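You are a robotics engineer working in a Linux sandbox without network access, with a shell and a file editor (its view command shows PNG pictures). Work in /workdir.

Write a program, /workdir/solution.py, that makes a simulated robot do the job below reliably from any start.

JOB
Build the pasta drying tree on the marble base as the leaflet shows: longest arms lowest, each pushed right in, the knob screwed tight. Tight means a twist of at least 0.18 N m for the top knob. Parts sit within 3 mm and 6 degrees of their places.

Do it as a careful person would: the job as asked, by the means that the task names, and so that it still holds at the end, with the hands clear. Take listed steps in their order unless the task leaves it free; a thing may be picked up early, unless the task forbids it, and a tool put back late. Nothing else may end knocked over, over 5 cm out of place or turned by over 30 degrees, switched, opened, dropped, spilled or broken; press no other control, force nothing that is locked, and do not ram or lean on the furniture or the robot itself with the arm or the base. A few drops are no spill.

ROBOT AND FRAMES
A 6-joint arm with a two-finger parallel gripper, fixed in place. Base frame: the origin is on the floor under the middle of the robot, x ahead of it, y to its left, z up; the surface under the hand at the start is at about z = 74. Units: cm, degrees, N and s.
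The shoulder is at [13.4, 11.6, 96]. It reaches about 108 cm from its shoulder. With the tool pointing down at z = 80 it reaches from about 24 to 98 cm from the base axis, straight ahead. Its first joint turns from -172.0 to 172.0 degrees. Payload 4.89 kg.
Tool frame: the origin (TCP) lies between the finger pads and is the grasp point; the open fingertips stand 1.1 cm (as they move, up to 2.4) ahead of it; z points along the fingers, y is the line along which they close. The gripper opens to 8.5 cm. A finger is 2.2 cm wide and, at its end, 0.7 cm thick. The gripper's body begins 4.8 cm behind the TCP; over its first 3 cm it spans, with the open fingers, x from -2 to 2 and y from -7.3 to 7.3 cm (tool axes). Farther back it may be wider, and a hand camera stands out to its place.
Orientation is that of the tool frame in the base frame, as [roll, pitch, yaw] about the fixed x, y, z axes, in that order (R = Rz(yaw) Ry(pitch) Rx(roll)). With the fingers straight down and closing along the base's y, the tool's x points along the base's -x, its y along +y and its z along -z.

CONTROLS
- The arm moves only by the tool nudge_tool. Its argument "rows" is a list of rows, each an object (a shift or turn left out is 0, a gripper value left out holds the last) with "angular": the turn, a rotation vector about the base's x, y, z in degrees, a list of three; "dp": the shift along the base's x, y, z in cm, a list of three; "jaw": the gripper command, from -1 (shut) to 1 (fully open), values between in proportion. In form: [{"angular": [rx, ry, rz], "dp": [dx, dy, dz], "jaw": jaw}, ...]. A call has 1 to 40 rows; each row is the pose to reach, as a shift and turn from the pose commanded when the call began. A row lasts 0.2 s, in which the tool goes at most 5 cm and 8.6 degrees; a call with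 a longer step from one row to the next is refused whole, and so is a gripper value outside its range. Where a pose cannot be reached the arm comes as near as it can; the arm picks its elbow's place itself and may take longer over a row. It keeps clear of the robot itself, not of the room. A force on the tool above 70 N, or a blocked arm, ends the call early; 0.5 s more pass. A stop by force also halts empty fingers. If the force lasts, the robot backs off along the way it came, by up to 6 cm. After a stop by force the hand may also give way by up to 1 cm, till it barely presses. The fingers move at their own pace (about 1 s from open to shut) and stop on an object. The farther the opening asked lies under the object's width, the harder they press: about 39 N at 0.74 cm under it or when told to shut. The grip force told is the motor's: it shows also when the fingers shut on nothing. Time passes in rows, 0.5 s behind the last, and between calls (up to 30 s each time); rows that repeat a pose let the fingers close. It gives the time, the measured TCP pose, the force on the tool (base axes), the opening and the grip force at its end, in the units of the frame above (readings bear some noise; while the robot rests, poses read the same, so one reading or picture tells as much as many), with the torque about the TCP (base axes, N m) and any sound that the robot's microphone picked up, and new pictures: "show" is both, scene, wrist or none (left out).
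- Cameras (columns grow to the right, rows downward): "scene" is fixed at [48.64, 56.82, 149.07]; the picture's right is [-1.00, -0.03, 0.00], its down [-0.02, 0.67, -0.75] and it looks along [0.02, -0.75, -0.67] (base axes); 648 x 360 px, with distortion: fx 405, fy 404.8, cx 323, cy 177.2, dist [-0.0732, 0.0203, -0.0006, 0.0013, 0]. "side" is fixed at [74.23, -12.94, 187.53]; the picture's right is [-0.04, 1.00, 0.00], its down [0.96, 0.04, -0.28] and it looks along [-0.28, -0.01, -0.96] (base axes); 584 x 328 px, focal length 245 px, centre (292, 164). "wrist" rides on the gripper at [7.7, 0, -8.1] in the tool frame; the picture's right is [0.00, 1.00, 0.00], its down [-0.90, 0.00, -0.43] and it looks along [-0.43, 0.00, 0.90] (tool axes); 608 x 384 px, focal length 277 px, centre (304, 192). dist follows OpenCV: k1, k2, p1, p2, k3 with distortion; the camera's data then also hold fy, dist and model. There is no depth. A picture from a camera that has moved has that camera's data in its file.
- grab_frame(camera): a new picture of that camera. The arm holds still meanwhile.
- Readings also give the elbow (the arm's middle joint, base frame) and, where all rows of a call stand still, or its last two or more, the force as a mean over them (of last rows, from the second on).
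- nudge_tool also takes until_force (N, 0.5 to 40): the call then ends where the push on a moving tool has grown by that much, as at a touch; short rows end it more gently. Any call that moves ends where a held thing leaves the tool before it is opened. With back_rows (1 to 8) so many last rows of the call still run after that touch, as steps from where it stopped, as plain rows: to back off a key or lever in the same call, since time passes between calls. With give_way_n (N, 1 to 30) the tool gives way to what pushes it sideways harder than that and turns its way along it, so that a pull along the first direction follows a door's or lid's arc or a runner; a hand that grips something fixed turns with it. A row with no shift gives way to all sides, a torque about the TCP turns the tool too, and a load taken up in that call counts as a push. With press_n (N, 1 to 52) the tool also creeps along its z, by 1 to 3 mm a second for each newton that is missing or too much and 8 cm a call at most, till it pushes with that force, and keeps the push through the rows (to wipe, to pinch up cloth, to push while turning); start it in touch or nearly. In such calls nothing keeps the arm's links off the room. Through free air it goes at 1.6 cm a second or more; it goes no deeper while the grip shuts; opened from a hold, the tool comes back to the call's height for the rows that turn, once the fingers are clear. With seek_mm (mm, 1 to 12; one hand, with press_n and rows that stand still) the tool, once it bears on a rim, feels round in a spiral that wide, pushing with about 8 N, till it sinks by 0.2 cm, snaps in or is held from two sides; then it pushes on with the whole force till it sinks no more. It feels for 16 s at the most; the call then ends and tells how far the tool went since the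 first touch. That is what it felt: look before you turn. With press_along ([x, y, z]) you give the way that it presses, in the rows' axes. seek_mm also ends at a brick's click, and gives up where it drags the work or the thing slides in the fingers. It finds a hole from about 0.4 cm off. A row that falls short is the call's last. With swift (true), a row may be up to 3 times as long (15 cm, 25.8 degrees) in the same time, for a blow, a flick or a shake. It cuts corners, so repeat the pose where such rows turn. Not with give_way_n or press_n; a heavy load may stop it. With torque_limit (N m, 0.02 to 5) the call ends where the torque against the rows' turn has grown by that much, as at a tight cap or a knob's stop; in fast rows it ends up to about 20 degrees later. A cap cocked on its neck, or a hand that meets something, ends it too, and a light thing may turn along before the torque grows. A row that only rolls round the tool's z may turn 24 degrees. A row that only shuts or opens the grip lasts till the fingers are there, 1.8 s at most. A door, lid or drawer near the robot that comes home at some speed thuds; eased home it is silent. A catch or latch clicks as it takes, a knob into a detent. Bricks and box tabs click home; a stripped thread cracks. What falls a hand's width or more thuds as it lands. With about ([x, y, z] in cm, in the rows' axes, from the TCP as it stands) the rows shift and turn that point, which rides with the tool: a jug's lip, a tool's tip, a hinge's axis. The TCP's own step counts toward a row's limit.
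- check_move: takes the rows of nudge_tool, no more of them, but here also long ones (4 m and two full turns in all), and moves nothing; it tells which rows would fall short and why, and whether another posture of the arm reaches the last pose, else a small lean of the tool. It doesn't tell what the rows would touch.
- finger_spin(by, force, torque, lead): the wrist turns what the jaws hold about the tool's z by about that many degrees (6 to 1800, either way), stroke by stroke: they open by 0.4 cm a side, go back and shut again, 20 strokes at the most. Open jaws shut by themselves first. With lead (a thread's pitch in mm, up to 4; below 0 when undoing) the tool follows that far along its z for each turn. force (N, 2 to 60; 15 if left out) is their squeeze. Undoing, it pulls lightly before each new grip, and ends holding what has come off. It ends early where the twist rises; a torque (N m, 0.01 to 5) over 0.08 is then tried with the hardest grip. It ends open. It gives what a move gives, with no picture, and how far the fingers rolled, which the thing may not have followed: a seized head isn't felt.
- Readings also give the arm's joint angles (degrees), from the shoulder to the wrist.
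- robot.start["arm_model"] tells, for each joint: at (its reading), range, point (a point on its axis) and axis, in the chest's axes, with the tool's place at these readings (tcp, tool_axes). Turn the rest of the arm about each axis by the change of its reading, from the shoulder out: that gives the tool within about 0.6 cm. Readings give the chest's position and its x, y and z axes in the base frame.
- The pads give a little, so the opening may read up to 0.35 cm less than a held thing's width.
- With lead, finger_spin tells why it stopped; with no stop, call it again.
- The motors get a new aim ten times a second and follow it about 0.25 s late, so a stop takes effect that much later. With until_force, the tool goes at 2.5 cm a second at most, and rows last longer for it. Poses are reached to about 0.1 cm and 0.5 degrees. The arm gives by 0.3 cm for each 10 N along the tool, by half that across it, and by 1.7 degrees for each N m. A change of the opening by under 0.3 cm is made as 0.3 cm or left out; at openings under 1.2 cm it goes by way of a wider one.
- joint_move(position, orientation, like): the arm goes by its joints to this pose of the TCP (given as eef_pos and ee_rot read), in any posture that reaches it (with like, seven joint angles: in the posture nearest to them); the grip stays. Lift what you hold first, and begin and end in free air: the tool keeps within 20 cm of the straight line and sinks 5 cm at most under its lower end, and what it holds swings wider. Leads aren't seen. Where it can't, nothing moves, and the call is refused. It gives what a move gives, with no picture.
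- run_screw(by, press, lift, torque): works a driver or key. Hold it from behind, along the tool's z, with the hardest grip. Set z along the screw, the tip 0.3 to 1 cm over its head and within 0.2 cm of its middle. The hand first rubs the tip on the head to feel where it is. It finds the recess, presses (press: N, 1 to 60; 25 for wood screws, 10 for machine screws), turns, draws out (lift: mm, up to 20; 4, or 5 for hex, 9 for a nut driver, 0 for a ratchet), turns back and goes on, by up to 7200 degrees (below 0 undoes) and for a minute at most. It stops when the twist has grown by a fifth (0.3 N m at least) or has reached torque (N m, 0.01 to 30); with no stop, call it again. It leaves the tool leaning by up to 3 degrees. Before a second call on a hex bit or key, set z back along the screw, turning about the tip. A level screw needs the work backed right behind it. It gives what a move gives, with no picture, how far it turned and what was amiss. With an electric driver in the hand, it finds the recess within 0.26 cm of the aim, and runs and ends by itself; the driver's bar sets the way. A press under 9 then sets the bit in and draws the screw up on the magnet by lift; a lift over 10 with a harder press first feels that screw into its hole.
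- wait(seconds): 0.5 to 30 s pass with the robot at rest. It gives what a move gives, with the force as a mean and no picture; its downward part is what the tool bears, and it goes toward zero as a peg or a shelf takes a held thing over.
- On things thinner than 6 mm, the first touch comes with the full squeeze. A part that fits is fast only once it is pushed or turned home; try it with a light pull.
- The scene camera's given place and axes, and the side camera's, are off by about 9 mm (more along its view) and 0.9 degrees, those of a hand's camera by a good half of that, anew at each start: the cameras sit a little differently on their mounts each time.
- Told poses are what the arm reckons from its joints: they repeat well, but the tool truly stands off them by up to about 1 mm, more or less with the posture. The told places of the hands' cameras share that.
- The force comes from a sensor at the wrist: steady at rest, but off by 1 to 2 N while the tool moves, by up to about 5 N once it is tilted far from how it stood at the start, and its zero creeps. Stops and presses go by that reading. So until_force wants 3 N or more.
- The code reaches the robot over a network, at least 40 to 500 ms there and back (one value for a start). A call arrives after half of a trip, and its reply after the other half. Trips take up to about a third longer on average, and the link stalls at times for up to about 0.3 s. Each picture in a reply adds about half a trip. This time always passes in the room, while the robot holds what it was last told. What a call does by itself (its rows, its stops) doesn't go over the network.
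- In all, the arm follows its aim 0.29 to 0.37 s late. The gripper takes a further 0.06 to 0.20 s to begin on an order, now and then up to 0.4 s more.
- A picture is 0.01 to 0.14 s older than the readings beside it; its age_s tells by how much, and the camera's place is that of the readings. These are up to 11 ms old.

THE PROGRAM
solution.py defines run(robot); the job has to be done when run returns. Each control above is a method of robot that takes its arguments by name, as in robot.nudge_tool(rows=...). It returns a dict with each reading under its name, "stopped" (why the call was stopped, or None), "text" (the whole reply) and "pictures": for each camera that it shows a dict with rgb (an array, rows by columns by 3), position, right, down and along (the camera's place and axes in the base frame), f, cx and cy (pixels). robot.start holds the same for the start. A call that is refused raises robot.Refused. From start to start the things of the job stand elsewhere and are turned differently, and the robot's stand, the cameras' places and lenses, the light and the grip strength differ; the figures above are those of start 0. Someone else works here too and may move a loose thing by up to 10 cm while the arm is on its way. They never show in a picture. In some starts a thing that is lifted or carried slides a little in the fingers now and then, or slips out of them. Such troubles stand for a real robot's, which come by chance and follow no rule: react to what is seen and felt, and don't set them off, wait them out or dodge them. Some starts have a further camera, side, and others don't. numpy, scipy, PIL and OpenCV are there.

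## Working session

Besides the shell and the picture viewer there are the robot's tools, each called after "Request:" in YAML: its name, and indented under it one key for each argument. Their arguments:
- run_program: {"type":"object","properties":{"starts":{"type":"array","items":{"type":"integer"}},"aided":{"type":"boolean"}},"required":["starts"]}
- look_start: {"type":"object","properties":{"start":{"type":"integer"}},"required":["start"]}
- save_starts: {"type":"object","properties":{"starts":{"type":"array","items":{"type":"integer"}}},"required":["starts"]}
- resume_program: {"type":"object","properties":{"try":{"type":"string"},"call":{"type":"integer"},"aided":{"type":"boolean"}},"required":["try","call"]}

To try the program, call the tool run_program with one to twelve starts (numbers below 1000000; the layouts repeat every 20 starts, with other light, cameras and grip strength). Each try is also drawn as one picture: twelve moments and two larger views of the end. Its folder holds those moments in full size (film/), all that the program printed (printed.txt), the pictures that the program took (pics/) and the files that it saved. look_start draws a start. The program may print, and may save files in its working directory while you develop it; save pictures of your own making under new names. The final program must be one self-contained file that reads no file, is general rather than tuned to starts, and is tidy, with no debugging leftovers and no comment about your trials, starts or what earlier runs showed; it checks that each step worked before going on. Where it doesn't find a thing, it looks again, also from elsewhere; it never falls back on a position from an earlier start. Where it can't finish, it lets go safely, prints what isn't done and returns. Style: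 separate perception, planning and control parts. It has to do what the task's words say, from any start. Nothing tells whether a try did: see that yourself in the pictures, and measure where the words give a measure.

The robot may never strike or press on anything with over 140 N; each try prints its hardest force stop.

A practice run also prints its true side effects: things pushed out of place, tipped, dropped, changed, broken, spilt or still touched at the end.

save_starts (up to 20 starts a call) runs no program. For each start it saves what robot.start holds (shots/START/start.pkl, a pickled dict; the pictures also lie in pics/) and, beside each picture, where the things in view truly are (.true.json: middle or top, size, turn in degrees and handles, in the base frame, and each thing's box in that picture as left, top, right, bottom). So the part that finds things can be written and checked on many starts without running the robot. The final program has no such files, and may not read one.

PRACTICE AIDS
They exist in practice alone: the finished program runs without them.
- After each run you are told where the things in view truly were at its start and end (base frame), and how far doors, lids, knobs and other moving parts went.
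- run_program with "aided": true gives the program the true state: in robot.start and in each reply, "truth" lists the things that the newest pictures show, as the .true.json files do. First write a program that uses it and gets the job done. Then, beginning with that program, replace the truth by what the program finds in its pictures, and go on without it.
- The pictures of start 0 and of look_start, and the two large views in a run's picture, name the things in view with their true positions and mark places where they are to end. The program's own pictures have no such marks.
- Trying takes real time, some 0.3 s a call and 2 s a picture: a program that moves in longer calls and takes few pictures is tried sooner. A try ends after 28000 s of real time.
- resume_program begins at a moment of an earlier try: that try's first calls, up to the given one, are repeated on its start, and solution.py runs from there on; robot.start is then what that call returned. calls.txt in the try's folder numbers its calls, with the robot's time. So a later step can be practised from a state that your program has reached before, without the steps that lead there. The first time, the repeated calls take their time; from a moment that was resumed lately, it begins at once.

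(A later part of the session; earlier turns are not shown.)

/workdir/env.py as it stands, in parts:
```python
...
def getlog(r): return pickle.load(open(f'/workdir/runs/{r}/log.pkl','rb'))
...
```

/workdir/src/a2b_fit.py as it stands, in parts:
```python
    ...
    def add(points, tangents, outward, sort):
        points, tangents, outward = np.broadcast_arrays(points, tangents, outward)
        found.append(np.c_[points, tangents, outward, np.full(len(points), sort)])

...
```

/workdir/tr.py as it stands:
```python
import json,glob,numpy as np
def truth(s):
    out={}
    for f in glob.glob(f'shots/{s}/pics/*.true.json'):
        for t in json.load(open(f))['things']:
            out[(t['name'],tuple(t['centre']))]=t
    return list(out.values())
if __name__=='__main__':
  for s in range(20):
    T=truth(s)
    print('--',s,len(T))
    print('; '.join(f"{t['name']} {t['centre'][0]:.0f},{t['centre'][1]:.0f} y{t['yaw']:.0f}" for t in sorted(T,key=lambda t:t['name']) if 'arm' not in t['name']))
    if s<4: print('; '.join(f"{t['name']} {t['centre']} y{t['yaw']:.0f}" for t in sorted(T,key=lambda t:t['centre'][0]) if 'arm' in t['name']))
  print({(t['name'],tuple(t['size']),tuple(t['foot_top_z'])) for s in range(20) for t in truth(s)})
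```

```bash
cd /workdir; cat src/a5_job.py dev/rec.py lg.py lc.py
```

```text
# ======================================================================================
# The job
# ======================================================================================

class Scout:
    """Looks round with the hand camera and finds out where everything is."""

    def __init__(self, arm, scene_camera):
        self.arm = arm
        self.site = None
        self.rounds = 0
        self.first_views = []  # kept for calibrating the camera, as long as nothing has been moved
        eye, sight = np.array(scene_camera["position"]), np.array(scene_camera["along"])
        middle = eye + sight * (TABLE - eye[2]) / sight[2]
        self.area = upright(middle, azimuth(middle - SHOULDER))  # the fixed camera is aimed at the table

    def airspace(self, height):
        """The room below this height over the table, where anything may stand."""
        ahead = self.area[:3, 0]
        return Solid(upright(SHOULDER * (1, 1, 0) + 140 * ahead, azimuth(ahead)), (100, 200, height))

    def overview(self):
        """Pictures of the whole table from above, each time from other places."""
        arm, views = self.arm, []
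        self.rounds += 1
        arm.jaw = WIDEST
        known, high = self.site.solids() if self.site else [], [self.airspace(103)]
        tilts, yaws = np.arange(-20, 56, 5), np.arange(0, 360, 10)
        side = np.sign(place(inverse(self.area), arm.pose[:3, 3])[1])
        for i, along in enumerate((48, 36, 22, 8, -8, -22, -36, -48)):
            spot = place(self.area, (14 if (i + self.rounds) % 2 else -8, side * along, 0))
            poses = viewpoints(spot, 50, yaws, tilts)
            twist = joints_for(poses)[:, 5] + 100 * side * np.sign(along)
            goal = cheapest(poses, np.abs(np.tile(tilts, len(yaws)) - 17) + 0.15 * np.abs(twist), arm.balls(),
                            known + high)
            if goal is not None:
                arm.go(goal, known + high if views or not known else known)
                views.append(arm.look())
        return views

    def close_ups(self, shoulder):
        """Pictures of the top of the rod from all round."""
        arm, views = self.arm, []
        for yaw in azimuth(SHOULDER - shoulder) + np.arange(135, -141, -55):
            goal = cheapest(viewpoints(shoulder, 10, [yaw], [-20], 110), [0], arm.balls(), [self.airspace(103)], -1.5)
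            if goal is not None:
                arm.go(goal, [self.airspace(101)])
                views.append(arm.look())
        arm.move(shifted(arm.pose, 4 * UP))
        return views

    def calibrate(self, views):
        """Learns the camera's place and colour cast, until the site is known."""
        if not self.site:
            self.first_views += views
            greys = [warmth(view.smooth[60:230:4, 200:400:4]) for view in self.first_views[:8]]
            self.arm.hand_camera.cast = float(np.median(greys))
            self.arm.hand_camera.error = calibrate(self.first_views)

    def find_rod(self, top, views):
        """The rod's frame, or None. Adds the pictures that it takes to the views."""
        site = self.site
        if site:
            found = fit_marble(site.marble.pose, views, site.tree()[1:])
            if found.outer > 0.4 and np.linalg.norm(offset(site.marble.pose, found.pose)[:2]) < 0.25:
                return site.rod
        marble = find_marble(top)
        if marble is None:
            return None
        close = self.close_ups(fit_marble(marble, views).pose[:3, 3] + ROD_SHOULDER * UP)
        views += close
        self.calibrate(close)
        middle = fit_marble(marble, views).pose[:2, 3]
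        guess = upright((*middle, TABLE + MARBLE.length / 2 + ROD_SHOULDER), azimuth(site.rod[:3, 0]) if site else 0)
        return fit_rod(guess, close, 0.5, range(-45, 45, 5))

    def explore(self):
        """Finds the table, the leaflet, the rod and the loose parts."""
        if not self.site:
            self.arm.move(shifted(self.arm.pose, max(TABLE + 40 - self.arm.pose[2, 3], 0) * UP))
        views = self.overview()
        self.calibrate(views)
        top = TopView(list(views), self.area, (50, 85))
        leaflet, rod = find_leaflet(top), self.find_rod(top, views)
        if rod is None or leaflet is None and not self.site:
            raise Trouble("the marble base with its rod, or the leaflet, was not found")
        if not self.site:
            self.site = Site(find_table(top), leaflet, rod)
            self.area = shifted(self.site.table.frame, self.site.table.half[2] * UP)
        self.site.rod, self.site.leaflet = rod, self.site.leaflet if leaflet is None else leaflet
        if not self.take_stock(views):
            self.take_stock(views + self.overview())

    def take_stock(self, views):
        """Finds the loose parts and the racks. Returns whether all parts are there."""
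        site, kinds = self.site, self.site.to_do()
        top = TopView(views, self.area, np.add(site.table.half[:2], 4), site.screens())
        allowed = top.within(Solid(self.area, site.table.half), -1.0)
        site.loose = find_parts(top, kinds, allowed)
        site.racks = find_racks(top, site.loose, allowed)
        return len(site.loose) == len(kinds)


class Builder:
    """Builds the tree step by step."""

    PATIENCE = 8  # setbacks in a row, without a part built in between
    TIGHT = 0.26  # N m

    def __init__(self, robot):
        self.arm = Arm(robot)
        self.scout = Scout(self.arm, robot.start["pictures"]["scene"])
        self.origin = None  # where the held part was taken from

    @property
    def site(self):
        return self.scout.site

    def go(self, goal):
        self.arm.go(goal, self.site.solids())

    # ---- Taking and leaving parts ----

    def close_on(self, part, tool):
        """Comes in from the pose where the part was looked at, and grips it."""
        arm = self.arm
        arm.move(backed(tool, HOVER / 2))
        if arm.move(tool, step=0.5, until_force=7):
            if offset(tool, arm.pose)[2] < -0.3:
                arm.move(backed(tool, HOVER))
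                raise Trouble(f"the fingers met something on their way to the {part.kind.name}")
            arm.move(backed(arm.pose, 0.1))
        arm.grip(part)

    def take(self, plan, replan):
        """Looks at the part from close by, grips it and lifts it. Returns the plan that it came to."""
        arm, part = self.arm, plan.part
        for _ in range(5):
            arm.jaw = jaw_gap(part.kind)
            self.go(backed(plan.pick @ plan.grip, HOVER))
            found = fit_resting(part, [arm.look()], self.site.screens(), (10, 6, 4, 2, 2))
            if found.outer < 0.6:
                raise Trouble(f"the {part.kind.name} is not where it was")
            change = offset(part.pose, found.pose)
            plan.pick, part.pose = found.pose @ inverse(part.pose) @ plan.pick, found.pose
            if np.linalg.norm(change[:3]) > 0.8 or np.linalg.norm(change[3:]) > 4:
                plan = replan(part)
                if plan is None:
                    break
                continue
            self.close_on(Part(part.kind, plan.pick), plan.pick @ plan.grip)
            self.origin = plan.pick
            try:
                arm.move(shifted(arm.pose, 2 * UP), shifted(arm.pose, LIFT * UP), step=1.5)
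            except Slipped:
                continue
            self.site.loose.remove(part)
            return plan
        raise Trouble(f"the {part.kind.name} could not be picked up")

    def measure_held(self, views):
        held = self.arm.held
        found = fit_held(held.kind, held.pose, views)
        if found.outer > 0.4:
            held.pose = found.pose

    def put_down(self, spot):
        """Lowers the held part onto a spot until it rests there."""
        arm, kind = self.arm, self.arm.held.kind
        self.go(shifted(arm.tool_for(spot), LIFT * UP))
        self.measure_held([arm.look()])
        arm.move(shifted(arm.tool_for(spot), 1.5 * UP))
        arm.move(shifted(arm.tool_for(spot), -0.1 * UP), step=0.12, until_force=4)
        arm.release(kind)
        self.site.loose.append(Part(kind, spot))

    def bring_within_reach(self):
        """Moves the parts that could not be taken straight to their seats when their turn comes."""
        site, arm = self.site, self.arm
        for part, later in rehearse(site, arm.pose):
            plan = plan_staging(site, part, later, arm.pose)
            if plan:
                self.put_down(self.take(plan, lambda seen: plan_staging(site, seen, later, arm.pose)).put)

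    # ---- Sleeves, hubs and the knob. A seat is a pose in the rod's frame. ----

    def over_stud(self, seat):
        """Measures the rod and the held part against each other, and sets the part just over the stud."""
        site, arm, kind = self.site, self.arm, self.arm.held.kind
        views = []
        for lookout in rod_lookouts(site.rod, arm.tool_for(site.rod @ seat)):
            self.go(lookout)
            views.append(arm.look())
        self.measure_held(views)
        rod = fit_rod(site.rod, views, 0.5, held=arm.held.solid(0.1))
        if rod is None:
            raise Trouble("the rod is not where it was")
        site.rod = rod
        above = arm.tool_for(entry(kind, rod, rod @ seat, STAND_OFF))
        arm.move(shifted(arm.pose, (above - arm.pose)[2, 3] * UP), above, above)
        arm.move(shifted(above, (0.5 - STAND_OFF) * UP))

    def onto_rod(self, seat):
        """Lowers the held sleeve or hub past the rod's shoulder."""
        arm = self.arm
        for _ in range(3):
            self.over_stud(seat)
            start = arm.pose
            through = shifted(start, -(STUD.length + 1.5) * UP)
            if arm.move(through, step=0.12, until_force=4):
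                arm.seek(8)
            if arm.pose[2, 3] < through[2, 3] + 0.4:
                return
            arm.move(shifted(arm.pose, (start[2, 3] + STAND_OFF - arm.pose[2, 3]) * UP), step=0.5)
        raise Trouble(f"the {arm.held.kind.name} does not go onto the rod")

    def thread(self, seat):
        """Slides the held sleeve or hub down the rod."""
        site, arm, kind = self.site, self.arm, self.arm.held.kind
        self.onto_rod(seat)
        top, sink = arm.pose, (arm.load - site.rod @ seat)[2, 3]
        try:
            arm.move(shifted(top, min(0.6 - sink, 0) * UP), step=0.5, until_force=9)
            arm.move(shifted(top, -(sink + 0.4) * UP), step=0.1, until_force=4)
        except Slipped:
            pass  # it slides down the rod by itself
        arm.release(kind)
        found = fit(kind, site.rod @ seat, [arm.look()], (0.05, 0.05, 0.1, 0.1, 0.1, 3), screens=site.tree()[1:])
        change = offset(site.rod @ seat, found.pose)
        if found.outer < 0.4 or abs(change[2]) > 0.3:
            raise Trouble(f"the {kind.name} does not sit where it belongs")
        site.built.append(Part(kind, seat @ upright(0, change[5])))

    def screw_on(self, seat):
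        """Sets the knob on the stud and screws it tight."""
        site, arm = self.site, self.arm
        self.over_stud(seat)
        arm.move(shifted(arm.pose, -1.3 * UP), step=0.08, until_force=4)
        arm.look()
        for _ in range(3):
            arm.spin(1800, self.TIGHT)
            arm.look()
        arm.release(KNOB)
        arm.look()
        site.built.append(Part(KNOB, seat))

    # ---- Arms ----

    def measure_socket(self, seat):
        """Measures the held arm, then the hub from in front of the socket. Returns the seat's pose in the room."""
        site, arm, kind = self.site, self.arm, self.arm.held.kind
        hub, views = site.hub_for(kind), []
        self.go(tip_lookout(site, site.rod @ seat, arm.held))
        views.append(arm.look())
        self.measure_held(views)
        self.go(arm.tool_for(entry(kind, site.rod, site.rod @ seat, STAND_OFF)))
        views.append(arm.look())
        screens = site.tree(hub)[1:] + [Part(kind, view.tool @ arm.held.pose).solid(0.1) for view in views]
        found = fit(hub.kind, site.rod @ hub.pose, views, (0.1, 0.1, 0.08, 0.2, 0.2, 2), screens=screens)
        if found.outer < 0.5:
            raise Trouble(f"the {hub.kind.name} is not where it was")
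        return found.pose @ inverse(hub.pose) @ seat

    def push(self, aim):
        """Pushes the held arm along its axis toward this pose, until it meets something. Returns what it lacks."""
        arm = self.arm
        arm.move(arm.tool_for(backed(aim, -0.5)), step=0.1, until_force=3)
        return -offset(aim, arm.load)[2]

    def push_in(self, seat):
        """Sets the held arm into its socket."""
        site, arm, kind = self.site, self.arm, self.arm.held.kind
        for up, aside in (0, 0), (0, 0), (0.17, 0), (-0.17, 0), (0, 0.17), (0, -0.17), (0.35, 0), (-0.35, 0):
            aim = self.measure_socket(seat)
            aim = shifted(aim, up * UP + aside * np.cross(UP, aim[:3, 2]))
            arm.move(arm.tool_for(entry(kind, site.rod, aim, 0.5)))
            lack = self.push(aim)
            if lack < SOCKET_DEPTH - 0.8:
                site.built.append(Part(kind, seat))
                grip = inverse(arm.held.pose)
                arm.release(kind)
                return self.push_home(site.built[-1], grip)
            arm.held.pose = backed(arm.held.pose, np.clip(SOCKET_DEPTH - lack, -0.7, 0.7))
            arm.move(arm.tool_for(entry(kind, site.rod, aim, STAND_OFF)), step=0.5)
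        raise Trouble(f"the {kind.name} does not go into its socket")

    def push_home(self, part, grip):
        """Checks from above that an arm is right in; if not, takes it anew with this grip and pushes on."""
        site, arm = self.site, self.arm
        for _ in range(4):
            seat, found = fit_in_socket(site, part, [arm.look()])
            if found.outer < 0.4:
                site.built.remove(part)
                raise Trouble(f"the {part.kind.name} is not in its socket")
            lack = -offset(seat, found.pose)[2]
            if lack < 0.15:
                return
            self.close_on(Part(part.kind, found.pose), found.pose @ grip)
            arm.move(arm.tool_for(backed(seat, lack)), step=0.2)
            self.push(seat)
            arm.release(part.kind)
        raise Trouble(f"the {part.kind.name} does not go right in")

    # ---- The whole ----

    def step(self, kind):
        """Fetches a part of this kind and builds it in."""
        site, arm = self.site, self.arm
        parts = next_choice(site, kind)
        plan = parts and plan_part(site, parts, arm.pose)
        if not plan:
            raise Trouble(f"no {kind.name} was found within reach")
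        plan = self.take(plan, lambda seen: plan_part(site, [seen], arm.pose))
        build_in = self.push_in if kind.family == "arm" else self.screw_on if kind is KNOB else self.thread
        build_in(inverse(site.rod) @ plan.put)

    def to_do(self):
        return self.site.to_do() if self.site else LEAFLET_STEPS

    def build(self):
        """Returns whether the tree is complete."""
        setbacks = []
        while setbacks.count(len(self.to_do())) < self.PATIENCE:
            try:
                if self.arm.held:
                    self.put_down(self.origin)
                self.scout.explore()
                self.bring_within_reach()
                while self.to_do():
                    self.step(self.to_do()[0])
                return True
            except Trouble as trouble:
                print(f"Setback: {trouble}. Looking again.")
                setbacks.append(len(self.to_do()))
        return False


def run(robot):
    Builder(robot).build()


# ---------------- development harness ----------------
import pickle, time, sys, traceback
np.set_printoptions(precision=3, suppress=True, linewidth=170)
_REC = None
def _plain(x):
    if isinstance(x, Kind): return x.name
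    if isinstance(x, Part): return ('Part', x.kind.name, x.pose.copy())
    if isinstance(x, Solid): return ('Solid', x.frame, tuple(x.half))
    if isinstance(x, Fit): return ('Fit', x.pose, x.support)
    if isinstance(x, Plan): return ('Plan', _plain(x.part), x.pick, x.grip, x.put, x.cost)
    if isinstance(x, View): return ('View', x.call)
    if isinstance(x, Site): return dict(table=_plain(x.table), leaflet=x.leaflet, rod=x.rod, loose=_plain(x.loose), racks=_plain(x.racks), built=_plain(x.built))
    if isinstance(x, (list, tuple)): return [_plain(y) for y in x]
    if isinstance(x, dict): return {k: _plain(y) for k, y in x.items()}
    return x if isinstance(x, (np.ndarray, float, int, str, bool, np.generic, type(None))) else None
class Rec:
    def __init__(s, robot):
        s.r = robot; s.start = robot.start; s.Refused = robot.Refused; s.log = [('start', {}, robot.start)]; s.notes = []; s.depth = 0
    def __getattr__(s, name):
        f = getattr(s.r, name)
        def call(**kw):
            try: r = f(**kw)
            except Exception as e:
                s.log.append((name, kw, {'refused': str(e)})); raise
            s.log.append((name, kw, r)); return r
        return call
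    def save(s): pickle.dump(s.log, open('log.pkl', 'wb')); pickle.dump(s.notes, open('notes.pkl', 'wb'))
def _trace(name):
    f = globals()[name]
    def g(*a, **k):
        args = _plain(a), _plain(k); _REC.depth += 1
        try: r = f(*a, **k)
        finally: _REC.depth -= 1
        if not _REC.depth: _REC.notes.append((len(_REC.log) - 1, name, args, _plain(r)))
        return r
    globals()[name] = g
def _method(cls, name):
    f = getattr(cls, name)
    def g(self, *a, **k):
        sc = getattr(self, 'scout', self); arm = self.arm
        _REC.notes.append((len(_REC.log) - 1, '>' + name, _plain(a), dict(site=_plain(sc.site), held=_plain(arm.held), pose=arm.pose, jaw=arm.jaw, area=sc.area, cam=(arm.hand_camera.error, arm.hand_camera.cast), origin=getattr(self, 'origin', None))))
        try: return f(self, *a, **k)
        except Trouble as e:
            if not hasattr(e, 'noted'): e.noted = 1; _REC.notes.append((len(_REC.log) - 1, '!' + name, str(e), None))
            raise
    setattr(cls, name, g)
_K = {k.name: k for k in LEAFLET_STEPS}
def _site(d):
    s=Site(Solid(*d['table'][1:]),d['leaflet'],d['rod']);s.loose=[Part(_K[p[1]],p[2]) for p in d['loose']];s.built=[Part(_K[p[1]],p[2]) for p in d['built']];s.racks=[Solid(*r[1:]) for r in d['racks']];return s
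def _restore(robot, blob):
    import base64
    d = pickle.loads(base64.b64decode(blob)); robot.start = dict(robot.start, pictures={'scene': dict(position=[0, 0, 150], along=[.6, 0, -.8])})
    b = Builder(robot); b.scout.site = _site(d['site']); b.scout.area = d['area']; b.arm.pose = d['pose']; b.arm.jaw = d['jaw']; b.origin = d.get('origin')
    b.arm.held = d['held'] and Part(_K[d['held'][1]], d['held'][2]); b.arm.hand_camera.error, b.arm.hand_camera.cast = d['cam']
    return b
_init = View.__init__
def _view(s, *a): _init(s, *a); s.call = len(_REC.log) - 1
View.__init__ = _view
for _n in ('fit', 'fit_held', 'fit_rod', 'fit_resting', 'find_parts', 'plan_part', 'plan_staging', 'calibrate', 'find_marble', 'find_leaflet', 'fit_in_socket'): _trace(_n)
for _n in ('explore', 'take_stock', 'take', 'put_down', 'thread', 'push_in', 'screw_on', 'step', 'inspect', 'finish', 'push_home', 'bring_within_reach'):
    for _c in (Builder, Scout):
        if hasattr(_c, _n): _method(_c, _n)
_run = run
def run(robot):
    global _REC
    _REC = robot = Rec(robot)
    try: (globals().get('experiment') or _run)(robot)
    except Exception: print(traceback.format_exc()[-500:])
    finally: robot.save()
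from env import *
def notes(r): return pickle.load(open(f'/workdir/runs/{r}/notes.pkl','rb'))
def f3(v,n=2): return ' '.join(f'{x:.{n}f}' for x in np.ravel(v))
def show(r,a=0,b=9999,calls=True):
    L=getlog(r);N=notes(r)
    for i in range(a,min(b+1,len(L))):
        n,k,x=L[i]
        if calls and i:
            o=' '.join(f'{q}={k[q]}' for q in k if q not in('rows','show','press_along'))
            w=k.get('rows',[{}]);d=w[-1].get('dp',(0,0,0))
            if 'refused' in x: print(i,'REFUSED',x['refused'])
            else: print(i,f"{x['time_s']:.0f}s",'look' if k.get('show') else f"{len(w)}r[{f3(d,1)}] {o}",'@',f3(x['eef_pos']),'F',f3(x['force'],1),f"w{x['grip_width']:.2f}",(x['stopped'] or '')[:70])
        for c,name,args,res in N:
            if c!=i: continue
            if name[0]=='!': print('   ',name,args)
            elif name[0]=='>':
                if name in('>step','>explore','>inspect'): print('   ',name,args[0] if args else '')
            elif name in('fit','fit_held'): print('   ',name,args[0][0],f3(offset(args[0][1],res[1])),'|',f3(res[2]))
            elif name=='fit_in_socket': print('   ',name,f3(offset(res[0],res[1][1])),'|',f3(res[1][2]))
            elif name=='fit_resting': print('   ',name,f3(offset(args[0][0][2],res[1])),'|',f3(res[2]))
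            elif name=='fit_rod': print('   ',name,None if res is None else f3(offset(args[0][0],res)))
            elif name=='find_parts': print('   ',name,len(res),'of',len(args[0][1]))
            elif name.startswith('plan') and i>31: print('   ',name,res and f"tilt {np.degrees(np.arccos(-(res[2]@res[3])[2,2].clip(-1,1))):.0f} roll {np.degrees(np.arcsin((res[4]@res[3])[2,1])):.0f} cost {res[5]:.1f}")
def cam(r):
    c=[x[3]['cam'] for x in notes(r) if x[1][0]=='>'][-1];return HandCamera(*c)
def view(r,i,L=None):
    x=(L or getlog(r))[i][2];return View(x['pictures']['wrist'],cam(r),x['grip_width'])
K={k.name:k for k in LEAFLET_STEPS}
def mksite(d):
    s=Site(Solid(*d['table'][1:]),d['leaflet'],d['rod']);s.loose=[Part(K[p[1]],p[2]) for p in d['loose']];s.built=[Part(K[p[1]],p[2]) for p in d['built']];s.racks=[Solid(*r[1:]) for r in d['racks']];return s
def blob(r,call,name='>step'):
    import base64
    x=[x for x in notes(r) if x[1]==name and x[0]==call][0];return f"_BLOB={base64.b64encode(pickle.dumps(x[3])).decode()!r}\n_ARGS={base64.b64encode(pickle.dumps(x[2])).decode()!r}\n"
if __name__=='__main__': show(sys.argv[1],*map(int,sys.argv[2:]))
from lg import *
def compact(r,only=None):
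    L=getlog(r);N=notes(r);line='';out=[]
    def flush():
        nonlocal line
        if line: out.append(line)
        line=''
    ev=sorted([(c,1,i,(name,args,res)) for i,(c,name,args,res) in enumerate(N)]+[(i,0,0,x) for i,x in enumerate(L) if i])
    for c,t,_,e in ev:
        if t==0:
            n,k,x=e
            if 'refused' in x: line+=' REFUSED'
            elif n=='finger_spin': line+=f" spin[{x['text'][:200]}]"
            elif k.get('seek_mm'): line+=' SEEK'
            elif x['stopped'] and 'changed by as much' not in x['stopped']: line+=f" STOP{c}[{x['stopped'][:60]}]"
            elif k.get('until_force')==3: line+=f" P{x['stopped'].split()[3][:-1] if x['stopped'] else '-'}/{len(k['rows'])}"
            continue
        name,args,res=e
        if name in('>step','>explore','>inspect','>put_down'): flush();line=f"{c} {L[c][2].get('time_s',0):.0f}s {name[1:]} {args[0] if name=='>step' else ''}"
        elif name[0]=='!': line+=f' !!{args}'
        elif name=='fit_held':
            o=offset(args[0][1],res[1]);line+=f" H({f3(o[:3])},{o[4]:.1f}|{np.nanmin(res[2][:2]):.2f})"
        elif name=='fit' and 'marble' not in args[0][0]:
            o=offset(args[0][1],res[1]);line+=f" F({f3(o[:3])},{o[5]:.1f}|{f3(res[2][1:])})"
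        elif name=='fit_in_socket':
            o=offset(res[0],res[1][1]);line+=f" S({o[2]:.2f}|{f3(res[1][2][:2])})"
        elif name=='find_parts': line+=f' {len(res)}/{len(args[0][1])}'
    flush()
    return out
if __name__=='__main__':
    for r in sys.argv[1:]:
        print('==',r)
        for l in compact(r): print(l)
```

```bash
cd /workdir; cat env.py t_plan.py t2.py vw.py fake.py | head -200; ls runs | tail -30; du -sh runs; df -h . | tail -1
```

```text
import glob,pickle,time,sys,os
for f in sorted(glob.glob('/workdir/src/a*.py')): exec(compile(open(f).read(),f,'exec'))
from vw import grid,crop
from tr import truth
np.set_printoptions(precision=3,suppress=True,linewidth=170)
def getlog(r): return pickle.load(open(f'/workdir/runs/{r}/log.pkl','rb'))
def views(r,mount=None):
    mount=mount or HandCamera()
    return [View(x['pictures']['wrist'],mount,x['grip_width']) for n,k,x in getlog(r)[1:] if 'wrist' in (x.get('pictures') or {})]
ST=[0,1,2,4,5,7,10,11,13,15,16,18]
def cviews(s):
    r=f'014_start{s}';m=HandCamera();V=views(r,m);f=f'/workdir/runs/{r}/mount.npy'
    if not os.path.exists(f): np.save(f,calibrate(V[:16]))
    m.error=np.load(f);m.cast=float(np.median([warmth(v.smooth[60:230:4,200:400:4]) for v in V[:8]]));return V
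class Zoom:
    def __init__(s,v,c,w,h,k,gain=1):
        s.x,s.y,s.k=int(c[0]-w/2),int(c[1]-h/2),k
        im=cv2.getRectSubPix(v.rgb,(w,h),(s.x+(w-1)/2,s.y+(h-1)/2))
        if gain!=1: im=np.uint8(255*(im/255)**(1/gain))
        s.im=cv2.resize(im,None,fx=k,fy=k,interpolation=cv2.INTER_CUBIC)
    def xy(s,p): return np.int32(((np.array(p)-(s.x,s.y)+.5)*s.k-.5)*16)
    def dots(s,P,col=(0,255,0),r=1):
        for p in np.reshape(P,(-1,2)): cv2.circle(s.im,tuple(map(int,s.xy(p))),int(r*16),col,-1,cv2.LINE_AA,4)
    def line(s,P,col=(0,255,0),closed=False): cv2.polylines(s.im,[s.xy(P)],closed,col,1,cv2.LINE_AA,4)
    def text(s,t): cv2.putText(s.im,str(t),(3,16),0,.5,(255,0,255),1,cv2.LINE_AA)

def draw(z,v,kind,frame,held=False):
    if held: frame=v.tool@frame
    S=contour(kind,place(inverse(frame),v.camera[:3,3]));P=place(frame,S[:,:3]);h=behind_fingers(v,P)
    for k,c in enumerate(((0,255,0),(0,255,255),(255,0,0))): z.dots(v.project(P[(S[:,9]==k)&~h]),c)
def oldviews(r,s=0):
    from vw import load
    m=cviews(s)[0].hand_camera
    return [View(p,m,p['grip_width']) for p in load(r)]
from env import *
S=pickle.load(open('v/scene.pkl','rb'));R=pickle.load(open('v/rods.pkl','rb'))
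PP=pickle.load(open('v/parts.pkl','rb'));K={k.name:k for k in LEAFLET_STEPS}
tl=lambda T:f"{np.degrees(np.arccos(-T[2,2]-0) if T[2,2]>-1 else 0):.0f}"
for s in [int(a) for a in sys.argv[1:]] or ST:
    m,l,t=S[s];site=Site(Solid(*t),l,R[s]);site.loose=[Part(K[n],p) for n,p in PP[s][0]];site.racks=[Solid(*r) for r in PP[s][1]]
    tool=pose([51,-13,114],leaning(180,0));o=[];t0=time.time();rows=0
    def rt(a,b,balls,w):
        try: route(a,b,balls,site.solids())
        except Trouble as e: o.append('[route '+w+']');pickle.dump((a,b,balls,[(x.frame,x.half) for x in site.solids()]),open(f'v/route{s}.pkl','wb'))
    for part,later in rehearse(site,tool):
        p=plan_staging(site,part,later,tool)
        if p is None: o.append('[stage '+part.kind.name+']');continue
        pk=pick_path(p.pick@p.grip);pt=pick_path(p.put@p.grip);rt(tool,pk[0],hand_balls(jaw_gap(part.kind)),'to');site.loose.remove(part)
        rt(pk[-1],pt[-1],carrying(Part(part.kind,inverse(p.grip))),'with');tool=pt[0];part.pose=p.put;site.loose.append(part);o.append(f"S({part.kind.name} {tl(pk[3])}:{p.cost:.0f})")
    for kind in LEAFLET_STEPS:
        parts=next_choice(site,kind)
        p=parts and plan_part(site,parts,tool)
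        if not p: o.append('['+kind.name+(' noplan]' if parts else ' missing]'));site.built.append(Part(kind,site.seats(kind)[0]));continue
        pk=pick_path(p.pick@p.grip);pt=put_path(kind,site.rod,p.put,p.grip)
        rt(tool,pk[0],hand_balls(jaw_gap(kind)),'to');site.loose.remove(p.part)
        rt(pk[-1],pt[0],carrying(Part(kind,inverse(p.grip))),'with');tool=pt[-1]
        site.built.append(Part(kind,inverse(site.rod)@p.put))
        o.append(tl(pk[3])+(f"r{np.degrees(np.arcsin(pt[4][2,1])):.0f}" if abs(pt[4][2,1])>.1 else '')+f":{p.cost:.0f}")
    print(s,' '.join(o),round(time.time()-t0),flush=True)
import resource
from lg import *
def rss(t): print(t,resource.getrusage(resource.RUSAGE_SELF).ru_maxrss//1024,'MB',round(time.time()-t0,1),flush=True)
t0=time.time();rss('start')
r='019_start106';L=getlog(r);N=notes(r);rss('log')
st=[x for x in N if x[1]=='>take_stock'][0];site=mksite(st[3]['site']);V=[view(r,v[1],L) for v in st[2][0]];rss('views')
calibrate(V);rss('calib')
area0=[x for x in N if x[1]=='>explore'][0][3]['area']
top=TopView(V[:8],area0,(50,85));find_leaflet(top);rss('leaflet');find_marble(top);rss('marble');find_table(top);rss('table')
g=[x for x in N if x[1]=='fit_rod'][0];fit_rod(g[2][0][0],V[8:],.5,range(-45,45,5));rss('rod')
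area=st[3]['area'];top2=TopView(V,area,np.add(site.table.half[:2],4),site.screens());allowed=top2.within(Solid(area,site.table.half),-1.0)
site.loose=find_parts(top2,site.to_do(),allowed);rss('parts');site.racks=find_racks(top2,site.loose,allowed)
list(rehearse(site,pose([51,-13,114],leaning(180,0))));rss('rehearse')
import pickle,cv2,numpy as np,sys
def grid(ims,n,out='v/a.png'):
    h=max(i.shape[0] for i in ims);w=max(i.shape[1] for i in ims)
    ims=[np.pad(i,((0,h-i.shape[0]),(0,w-i.shape[1]),(0,0))) for i in ims]
    ims+=[ims[0]*0]*(-len(ims)%n)
    cv2.imwrite(out,np.vstack([np.hstack(ims[i:i+n]) for i in range(0,len(ims),n)])[...,::-1])
def crop(im,x,y,w,h,k): return cv2.resize(im[max(0,y):y+h,max(0,x):x+w],None,fx=k,fy=k,interpolation=cv2.INTER_CUBIC)
def load(r): return pickle.load(open(f'runs/{r}/shots.pkl','rb'))
# kinematic stand-in for the robot, for dry runs of moves
import pickle,sys,numpy as np
from scipy.spatial.transform import Rotation as Ro
from tr import truth
class Fake:
    class Refused(Exception): pass
    def __init__(s,n,G):
        s.start=pickle.load(open(f'/workdir/shots/{n}/start.pkl','rb'));s.start['truth']=truth(n);s.G=G
        s.p=np.array(s.start['eef_pos']);s.R=Ro.from_euler('xyz',s.start['ee_rot'],degrees=True).as_matrix();s.t=0;s.w=8.53
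    def nudge_tool(s,rows,show=None,**k):
        assert 1<=len(rows)<=40
        lp,lR=s.p,s.R
        for r in rows:
            p=s.p+r.get('dp',0);R=Ro.from_rotvec(r.get('angular',[0,0,0]),degrees=True).as_matrix()@s.R
            assert np.linalg.norm(p-lp)<5 and Ro.from_matrix(R@lR.T).magnitude()<np.radians(8.6)
            lp,lR=p,R;s.t+=.2
        s.p,s.R=lp,lR;s.t+=.7
        C=s.G['pose'](s.p,s.R)@s.G['CAMERA_MOUNT']
        pic=dict(s.start['pictures']['wrist'],position=C[:3,3],right=C[:3,0],down=C[:3,1],along=C[:3,2])
        return dict(stopped=None,eef_pos=s.p,ee_rot=Ro.from_matrix(s.R).as_euler('xyz',degrees=True),grip_width=s.w,force=[0,0,0],pictures={'wrist':pic},time_s=s.t)
if __name__=='__main__':
    G={};exec(open('solution.py').read(),G)
    for n in range(20):
        f=Fake(n,G);G['print']=lambda *a:print(*a) if str(a[0])=='none' else None
        G['explore'](f);print(n,f.t)
014_start11
014_start13
014_start15
014_start16
014_start18
014_start2
014_start4
014_start5
014_start7
015_start12
016_start0
016_start4
016_start7
017_start0
017_start27
017_start4
018_start7
019_start100
019_start101
019_start102
019_start103
019_start104
019_start105
019_start106
019_start107
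019_start108
019_start109
019_start110
019_start111
020_start100
2.0G	runs
/dev/vda        252G  3.5G   78G   5% /
```

```bash
cd /workdir; python - <<'E'
from env import *
import pickle
L=getlog('019_start101')
for i,(n,k,x) in enumerate(L):
    if n=='finger_spin': print(i,k,x['stopped'],'|',x['text'],'\n')
s=set()
for r in ['019_start%d'%i for i in (100,101,103,105,106,107,108,109)]:
    try: L=getlog(r)
    except Exception as e: print(r,e); continue
    import re
    for n,k,x in L[1:]:
        t=x.get('stopped') or x.get('refused')
        if t:
            key=re.sub(r'[-\d.]+','#',t)
            if key not in s: s.add(key); print(r,n,{q:k[q] for q in k if q!='rows'},t)
E
```

```text
452 {'by': 1800, 'force': 20, 'torque': 0.26, 'lead': 1.0} None | time_s: 1232.7
eef_pos: [65.09, -32.09, 104.59]
ee_rot: [-179.9, 0.0, -15.4]
force: [0.7, -0.4, 1.4]
mean force: [0.56, -0.22, 1.34]
torque: [0.04, 0.08, -0.01]
grip_width: 4.9
grasp_force: 0.1
joint angles: [-40.1, 23.8, 0.0, 75.1, 98.8, 89.9, 155.3]
elbow: [19.61, -10.5, 134.89]
chest position: [-0.01, -0.0, 96.0]
chest axes: [[1.0, 0.0, 0.0], [0.0, 1.0, 0.0], [0.0, 0.0, 1.0]]
fingers rolled: 1010.0
strokes: 7 

454 {'by': 1800, 'force': 20, 'torque': 0.26, 'lead': 1.0} None | time_s: 1302.9
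eef_pos: [65.17, -32.12, 104.44]
ee_rot: [-180.0, 0.2, -15.1]
force: [0.1, 0.1, 0.8]
mean force: [-0.07, -0.02, 0.95]
torque: [-0.03, 0.01, -0.01]
grip_width: 4.93
grasp_force: 0.0
joint angles: [-40.0, 24.1, 0.0, 75.0, 98.9, 90.1, 155.2]
elbow: [19.69, -10.61, 134.79]
chest position: [-0.01, -0.0, 96.0]
chest axes: [[1.0, 0.0, 0.0], [0.0, 1.0, 0.0], [0.0, 0.0, 1.0]]
fingers rolled: 900.0
strokes: 6 

456 {'by': 1800, 'force': 20, 'torque': 0.26, 'lead': 1.0} the twist at the wrist rose to the torque asked for | time_s: 1343.8
eef_pos: [65.11, -32.14, 104.43]
ee_rot: [-179.9, 0.2, 115.8]
force: [0.0, -0.1, 2.0]
mean force: [0.06, -0.25, 2.23]
torque: [0.0, -0.01, 0.0]
grip_width: 4.93
grasp_force: 0.0
joint angles: [-40.0, 23.8, 0.0, 75.4, 99.4, 90.1, 24.2]
elbow: [19.59, -10.5, 134.89]
chest position: [-0.01, -0.0, 96.0]
chest axes: [[1.0, 0.0, 0.0], [0.0, 1.0, 0.0], [0.0, 0.0, 1.0]]
fingers rolled: 277.0
strokes: 4
stopped: the twist at the wrist rose to the torque asked for 

019_start100 nudge_tool {'until_force': 4} stopped in row 10: the force on the tool changed by as much as was asked; the commanded pose now lies on the row's line, as far along as the tool got
019_start101 finger_spin {'by': 1800, 'force': 20, 'torque': 0.26, 'lead': 1.0} the twist at the wrist rose to the torque asked for
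019_start107 nudge_tool {} stopped in row 5: the held thing left the tool; the commanded pose is now the measured one
019_start109 nudge_tool {'press_n': 8, 'press_along': [0, 0, -1], 'seek_mm': 2} stopped in row 2: it sank and bears again, or is held from two sides; the commanded pose is now the measured one
```

```bash
cd /workdir; ls runs/019_start101; cat runs/019_start101/printed.txt | tail -20; python - <<'E'
from lg import *
for r in ('019_start101','019_start103','019_start107'):
    L=getlog(r)
    i0=[i for i,x in enumerate(L) if x[0]=='finger_spin'][0]
    for i in range(i0-4,len(L)):
        n,k,x=L[i]; print(i,n,x['time_s'],x['eef_pos'],x['ee_rot'],x['force'],x['grip_width'],x.get('fingers rolled'),x.get('strokes'),(x['stopped'] or '')[:50], x['joint angles'][-1])
    print(L[i0][2].keys())
E
```

```text
calls.txt
film
film.png
log.pkl
notes.pkl
pics
printed.txt
solution.py
Setback: the medium arm does not go right in. Looking again.
Setback: the short sleeve is not where it was. Looking again.
448 nudge_tool 1157.3 [65.15, -32.18, 107.0] [-179.9, 0.0, 94.1] [0.4, -0.5, 1.6] 3.35 None None  45.8
449 nudge_tool 1158.6 [65.08, -32.16, 105.99] [-179.9, -0.1, 94.1] [1.0, -0.4, 2.3] 3.35 None None  45.8
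450 nudge_tool 1162.8 [65.08, -32.11, 104.85] [-179.9, -0.1, 94.1] [-0.2, 2.3, 3.0] 3.35 None None stopped in row 17: the force on the tool changed b 45.8
451 nudge_tool 1164.1 [65.08, -32.11, 104.85] [-179.9, -0.1, 94.1] [-0.3, 2.2, 3.3] 3.35 None None  45.8
452 finger_spin 1232.7 [65.09, -32.09, 104.59] [-179.9, 0.0, -15.4] [0.7, -0.4, 1.4] 4.9 1010.0 7  155.3
453 nudge_tool 1235.3 [65.09, -32.09, 104.59] [-179.9, 0.0, -15.4] [0.6, -0.2, 1.4] 4.9 None None  155.3
454 finger_spin 1302.9 [65.17, -32.12, 104.44] [-180.0, 0.2, -15.1] [0.1, 0.1, 0.8] 4.93 900.0 6  155.2
455 nudge_tool 1305.4 [65.17, -32.12, 104.44] [-180.0, 0.2, -15.1] [-0.1, -0.1, 1.0] 4.93 None None  155.2
456 finger_spin 1343.8 [65.11, -32.14, 104.43] [-179.9, 0.2, 115.8] [0.0, -0.1, 2.0] 4.93 277.0 4 the twist at the wrist rose to the torque asked fo 24.2
457 nudge_tool 1345.0 [65.11, -32.14, 104.43] [-179.9, 0.2, 115.8] [-0.1, -0.3, 2.4] 4.93 None None  24.2
458 nudge_tool 1346.7 [65.11, -32.14, 104.43] [-179.9, 0.2, 115.8] [0.1, -0.3, 2.1] 5.4 None None  24.2
459 nudge_tool 1349.0 [65.07, -32.11, 111.41] [180.0, 0.2, 115.8] [0.5, -0.7, 0.7] 5.4 None None  24.2
460 nudge_tool 1350.3 [65.07, -32.11, 111.41] [-179.9, 0.2, 115.8] [0.2, -0.7, 0.2] 5.4 None None  24.2
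dict_keys(['stopped', 'text', 'time_s', 'eef_pos', 'ee_rot', 'force', 'mean force', 'torque', 'grip_width', 'grasp_force', 'joint angles', 'elbow', 'chest position', 'chest axes', 'fingers rolled', 'strokes', 'truth', 'pictures'])
543 nudge_tool 1451.0 [56.19, -53.11, 106.97] [-180.0, 0.1, 120.2] [-0.3, -1.2, -1.1] 3.37 None None  2.6
544 nudge_tool 1452.3 [56.19, -53.13, 105.97] [179.9, 0.1, 120.2] [-0.3, -0.8, -0.5] 3.37 None None  2.6
545 nudge_tool 1457.3 [56.18, -53.13, 104.81] [179.9, 0.1, 120.2] [-2.3, 0.2, -0.3] 3.37 None None stopped in row 16: the force on the tool changed b 2.5
546 nudge_tool 1458.6 [56.18, -53.13, 104.81] [179.9, 0.0, 120.2] [-2.3, 0.1, -0.3] 3.37 None None  2.5
547 finger_spin 1528.0 [56.18, -53.16, 104.59] [179.4, 0.5, -30.1] [-0.4, -0.9, -0.5] 4.83 1050.0 7  153.2
548 nudge_tool 1529.3 [56.18, -53.16, 104.59] [179.4, 0.5, -30.1] [-0.3, -0.8, -0.6] 4.83 None None  153.2
549 finger_spin 1600.0 [56.22, -53.18, 104.41] [179.6, 0.5, -30.0] [0.0, -1.0, -0.5] 4.9 900.0 6  153.0
550 nudge_tool 1601.4 [56.22, -53.18, 104.41] [179.6, 0.5, -30.0] [0.0, -0.7, -0.6] 4.9 None None  153.0
551 finger_spin 1641.5 [56.22, -53.18, 104.38] [-179.6, -0.1, 145.9] [-0.4, -0.7, -0.7] 4.93 224.0 4 the twist at the wrist rose to the torque asked fo -23.0
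552 nudge_tool 1643.7 [56.22, -53.18, 104.38] [-179.6, -0.1, 145.9] [-0.6, -0.7, -0.8] 4.93 None None  -23.0
553 nudge_tool 1645.4 [56.22, -53.18, 104.37] [-179.6, -0.1, 145.9] [-0.3, -0.7, -0.8] 5.41 None None  -23.0
554 nudge_tool 1647.7 [56.28, -53.13, 111.35] [-179.6, -0.1, 145.9] [-0.4, -1.0, -1.1] 5.41 None None  -22.9
555 nudge_tool 1649.0 [56.27, -53.15, 111.35] [-179.6, -0.1, 145.9] [-0.4, -0.8, -1.1] 5.41 None None  -22.9
dict_keys(['stopped', 'text', 'time_s', 'eef_pos', 'ee_rot', 'force', 'mean force', 'torque', 'grip_width', 'grasp_force', 'joint angles', 'elbow', 'chest position', 'chest axes', 'fingers rolled', 'strokes', 'truth', 'pictures'])
668 nudge_tool 1539.2 [49.58, -38.09, 106.98] [-179.9, 0.3, 107.1] [2.1, -1.1, 1.0] 3.36 None None  18.4
669 nudge_tool 1540.4 [49.6, -38.13, 106.0] [-179.9, 0.3, 107.1] [1.3, -0.8, 1.3] 3.36 None None  18.4
670 nudge_tool 1543.8 [49.51, -38.12, 105.34] [-179.9, 0.3, 107.1] [0.9, -1.6, 1.6] 3.36 None None stopped in row 13: the force on the tool changed b 18.4
671 nudge_tool 1545.0 [49.55, -38.11, 105.37] [-179.8, 0.3, 107.1] [-0.9, -2.1, 2.1] 3.36 None None  18.4
672 finger_spin 1612.0 [49.64, -38.11, 105.21] [-179.2, 0.1, -23.2] [1.8, -0.9, 0.8] 4.92 1030.0 7  148.4
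673 nudge_tool 1614.3 [49.64, -38.11, 105.21] [-179.2, 0.1, -23.2] [1.6, -0.7, 1.0] 4.92 None None  148.4
674 finger_spin 1680.4 [49.65, -38.1, 104.99] [-179.8, -0.2, -23.2] [2.6, -1.2, 1.0] 4.92 900.0 6  148.6
675 nudge_tool 1681.7 [49.65, -38.1, 104.99] [-179.8, -0.2, -23.2] [2.7, -1.1, 0.9] 4.92 None None  148.6
676 finger_spin 1729.2 [49.63, -38.07, 104.87] [179.6, 0.1, 123.1] [1.7, -0.9, 1.5] 5.0 381.0 5 the twist at the wrist rose to the torque asked fo 2.3
677 nudge_tool 1731.3 [49.63, -38.07, 104.87] [179.6, 0.1, 123.1] [2.0, -1.1, 1.5] 5.0 None None  2.3
678 nudge_tool 1733.3 [49.63, -38.08, 104.87] [179.6, 0.1, 123.1] [2.2, -0.9, 1.4] 5.44 None None  2.3
679 nudge_tool 1735.6 [49.52, -38.05, 111.89] [179.6, 0.2, 123.0] [2.2, -0.9, 0.9] 5.44 None None  2.2
680 nudge_tool 1736.8 [49.52, -38.04, 111.86] [179.6, 0.1, 123.1] [2.1, -0.8, 1.2] 5.44 None None  2.2
dict_keys(['stopped', 'text', 'time_s', 'eef_pos', 'ee_rot', 'force', 'mean force', 'torque', 'grip_width', 'grasp_force', 'joint angles', 'elbow', 'chest position', 'chest axes', 'fingers rolled', 'strokes', 'truth', 'pictures'])
```

```bash
cd /workdir; cut -c1-260 dev/x.py; cat runs/020_start100/printed.txt | cut -c1-250; cat runs/020_start100/calls.txt | tail -30 | cut -c1-200
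```

```text
_BLOB='gASVRRIAAAAAAAB9lCiMBHNpdGWUfZQojAV0YWJsZZSMBVNvbGlklIwWbnVtcHkuX2NvcmUubXVsdGlhcnJheZSMDF9yZWNvbnN0cnVjdJSTlIwFbnVtcHmUjAduZGFycmF5lJOUSwCFlEMBYpSHlFKUKEsBSwRLBIaUaAiMBWR0eXBllJOUjAJmOJSJiIeUUpQoSwOMATyUTk5OSv////9K/////0sAdJRiiUOALjkHhyiG5j/HII549brmP
_ARGS='gASVDgEAAAAAAABdlIwWbnVtcHkuX2NvcmUubXVsdGlhcnJheZSMDF9yZWNvbnN0cnVjdJSTlIwFbnVtcHmUjAduZGFycmF5lJOUSwCFlEMBYpSHlFKUKEsBSwRLBIaUaASMBWR0eXBllJOUjAJmOJSJiIeUUpQoSwOMATyUTk5OSv////9K/////0sAdJRiiUOAs9tPAmMx0T6orT+8jArwPkbD7v///+8/mB6QmZmZIcBeGorBfZDQv7gYO

def experiment(robot):
    import base64
    b=_restore(robot,_BLOB);arm=b.arm;site=b.site;seat=pickle.loads(base64.b64decode(_ARGS))[0];kind=arm.held.kind
    aim0=b.measure_socket(seat);side=np.cross(UP,aim0[:3,2]);A=np.array([aim0[:3,2],UP,side]);out=[]
    def at(up,aside,depth,n=4):
        T=arm.tool_for(entry(kind,site.rod,shifted(aim0,up*UP+aside*side),-depth));arm.send([T]*n)
        r=arm.reply;return np.r_[A@r['mean force'],A@r['torque'],A@(np.array(r['eef_pos'])-T[:3,3])]
    for up,aside in (0,0),(.1,0),(-.1,0),(0,.1),(0,-.1),(.2,0),(-.2,0),(0,.2),(0,-.2),(.3,0),(0,0):
        at(up,aside,-.4);base=at(up,aside,-.25,6)
        for d in np.arange(-.1,.55,.05):
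            w=at(up,aside,d)-base;out.append((up,aside,d,w))
            if np.linalg.norm(w[:3])>4: break
        at(up,aside,-.4)
    arm.look()
    pickle.dump(out,open('out.pkl','wb'))
236 530.4 s nudge_tool
237 531.9 s nudge_tool
238 533.4 s nudge_tool
239 534.9 s nudge_tool
240 536.8 s nudge_tool
241 538.3 s nudge_tool
242 539.8 s nudge_tool
243 541.3 s nudge_tool
244 542.8 s nudge_tool
245 544.3 s nudge_tool
246 545.8 s nudge_tool
247 547.3 s nudge_tool
248 548.8 s nudge_tool
249 550.3 s nudge_tool
250 552.2 s nudge_tool
251 553.7 s nudge_tool
252 555.2 s nudge_tool
253 556.7 s nudge_tool
254 558.2 s nudge_tool
255 559.7 s nudge_tool
256 561.2 s nudge_tool
257 562.8 s nudge_tool
258 564.2 s nudge_tool
259 565.8 s nudge_tool
260 567.3 s nudge_tool
261 568.8 s nudge_tool
262 570.3 s nudge_tool
263 571.8 s nudge_tool
264 573.3 s nudge_tool
265 574.1 s nudge_tool
```

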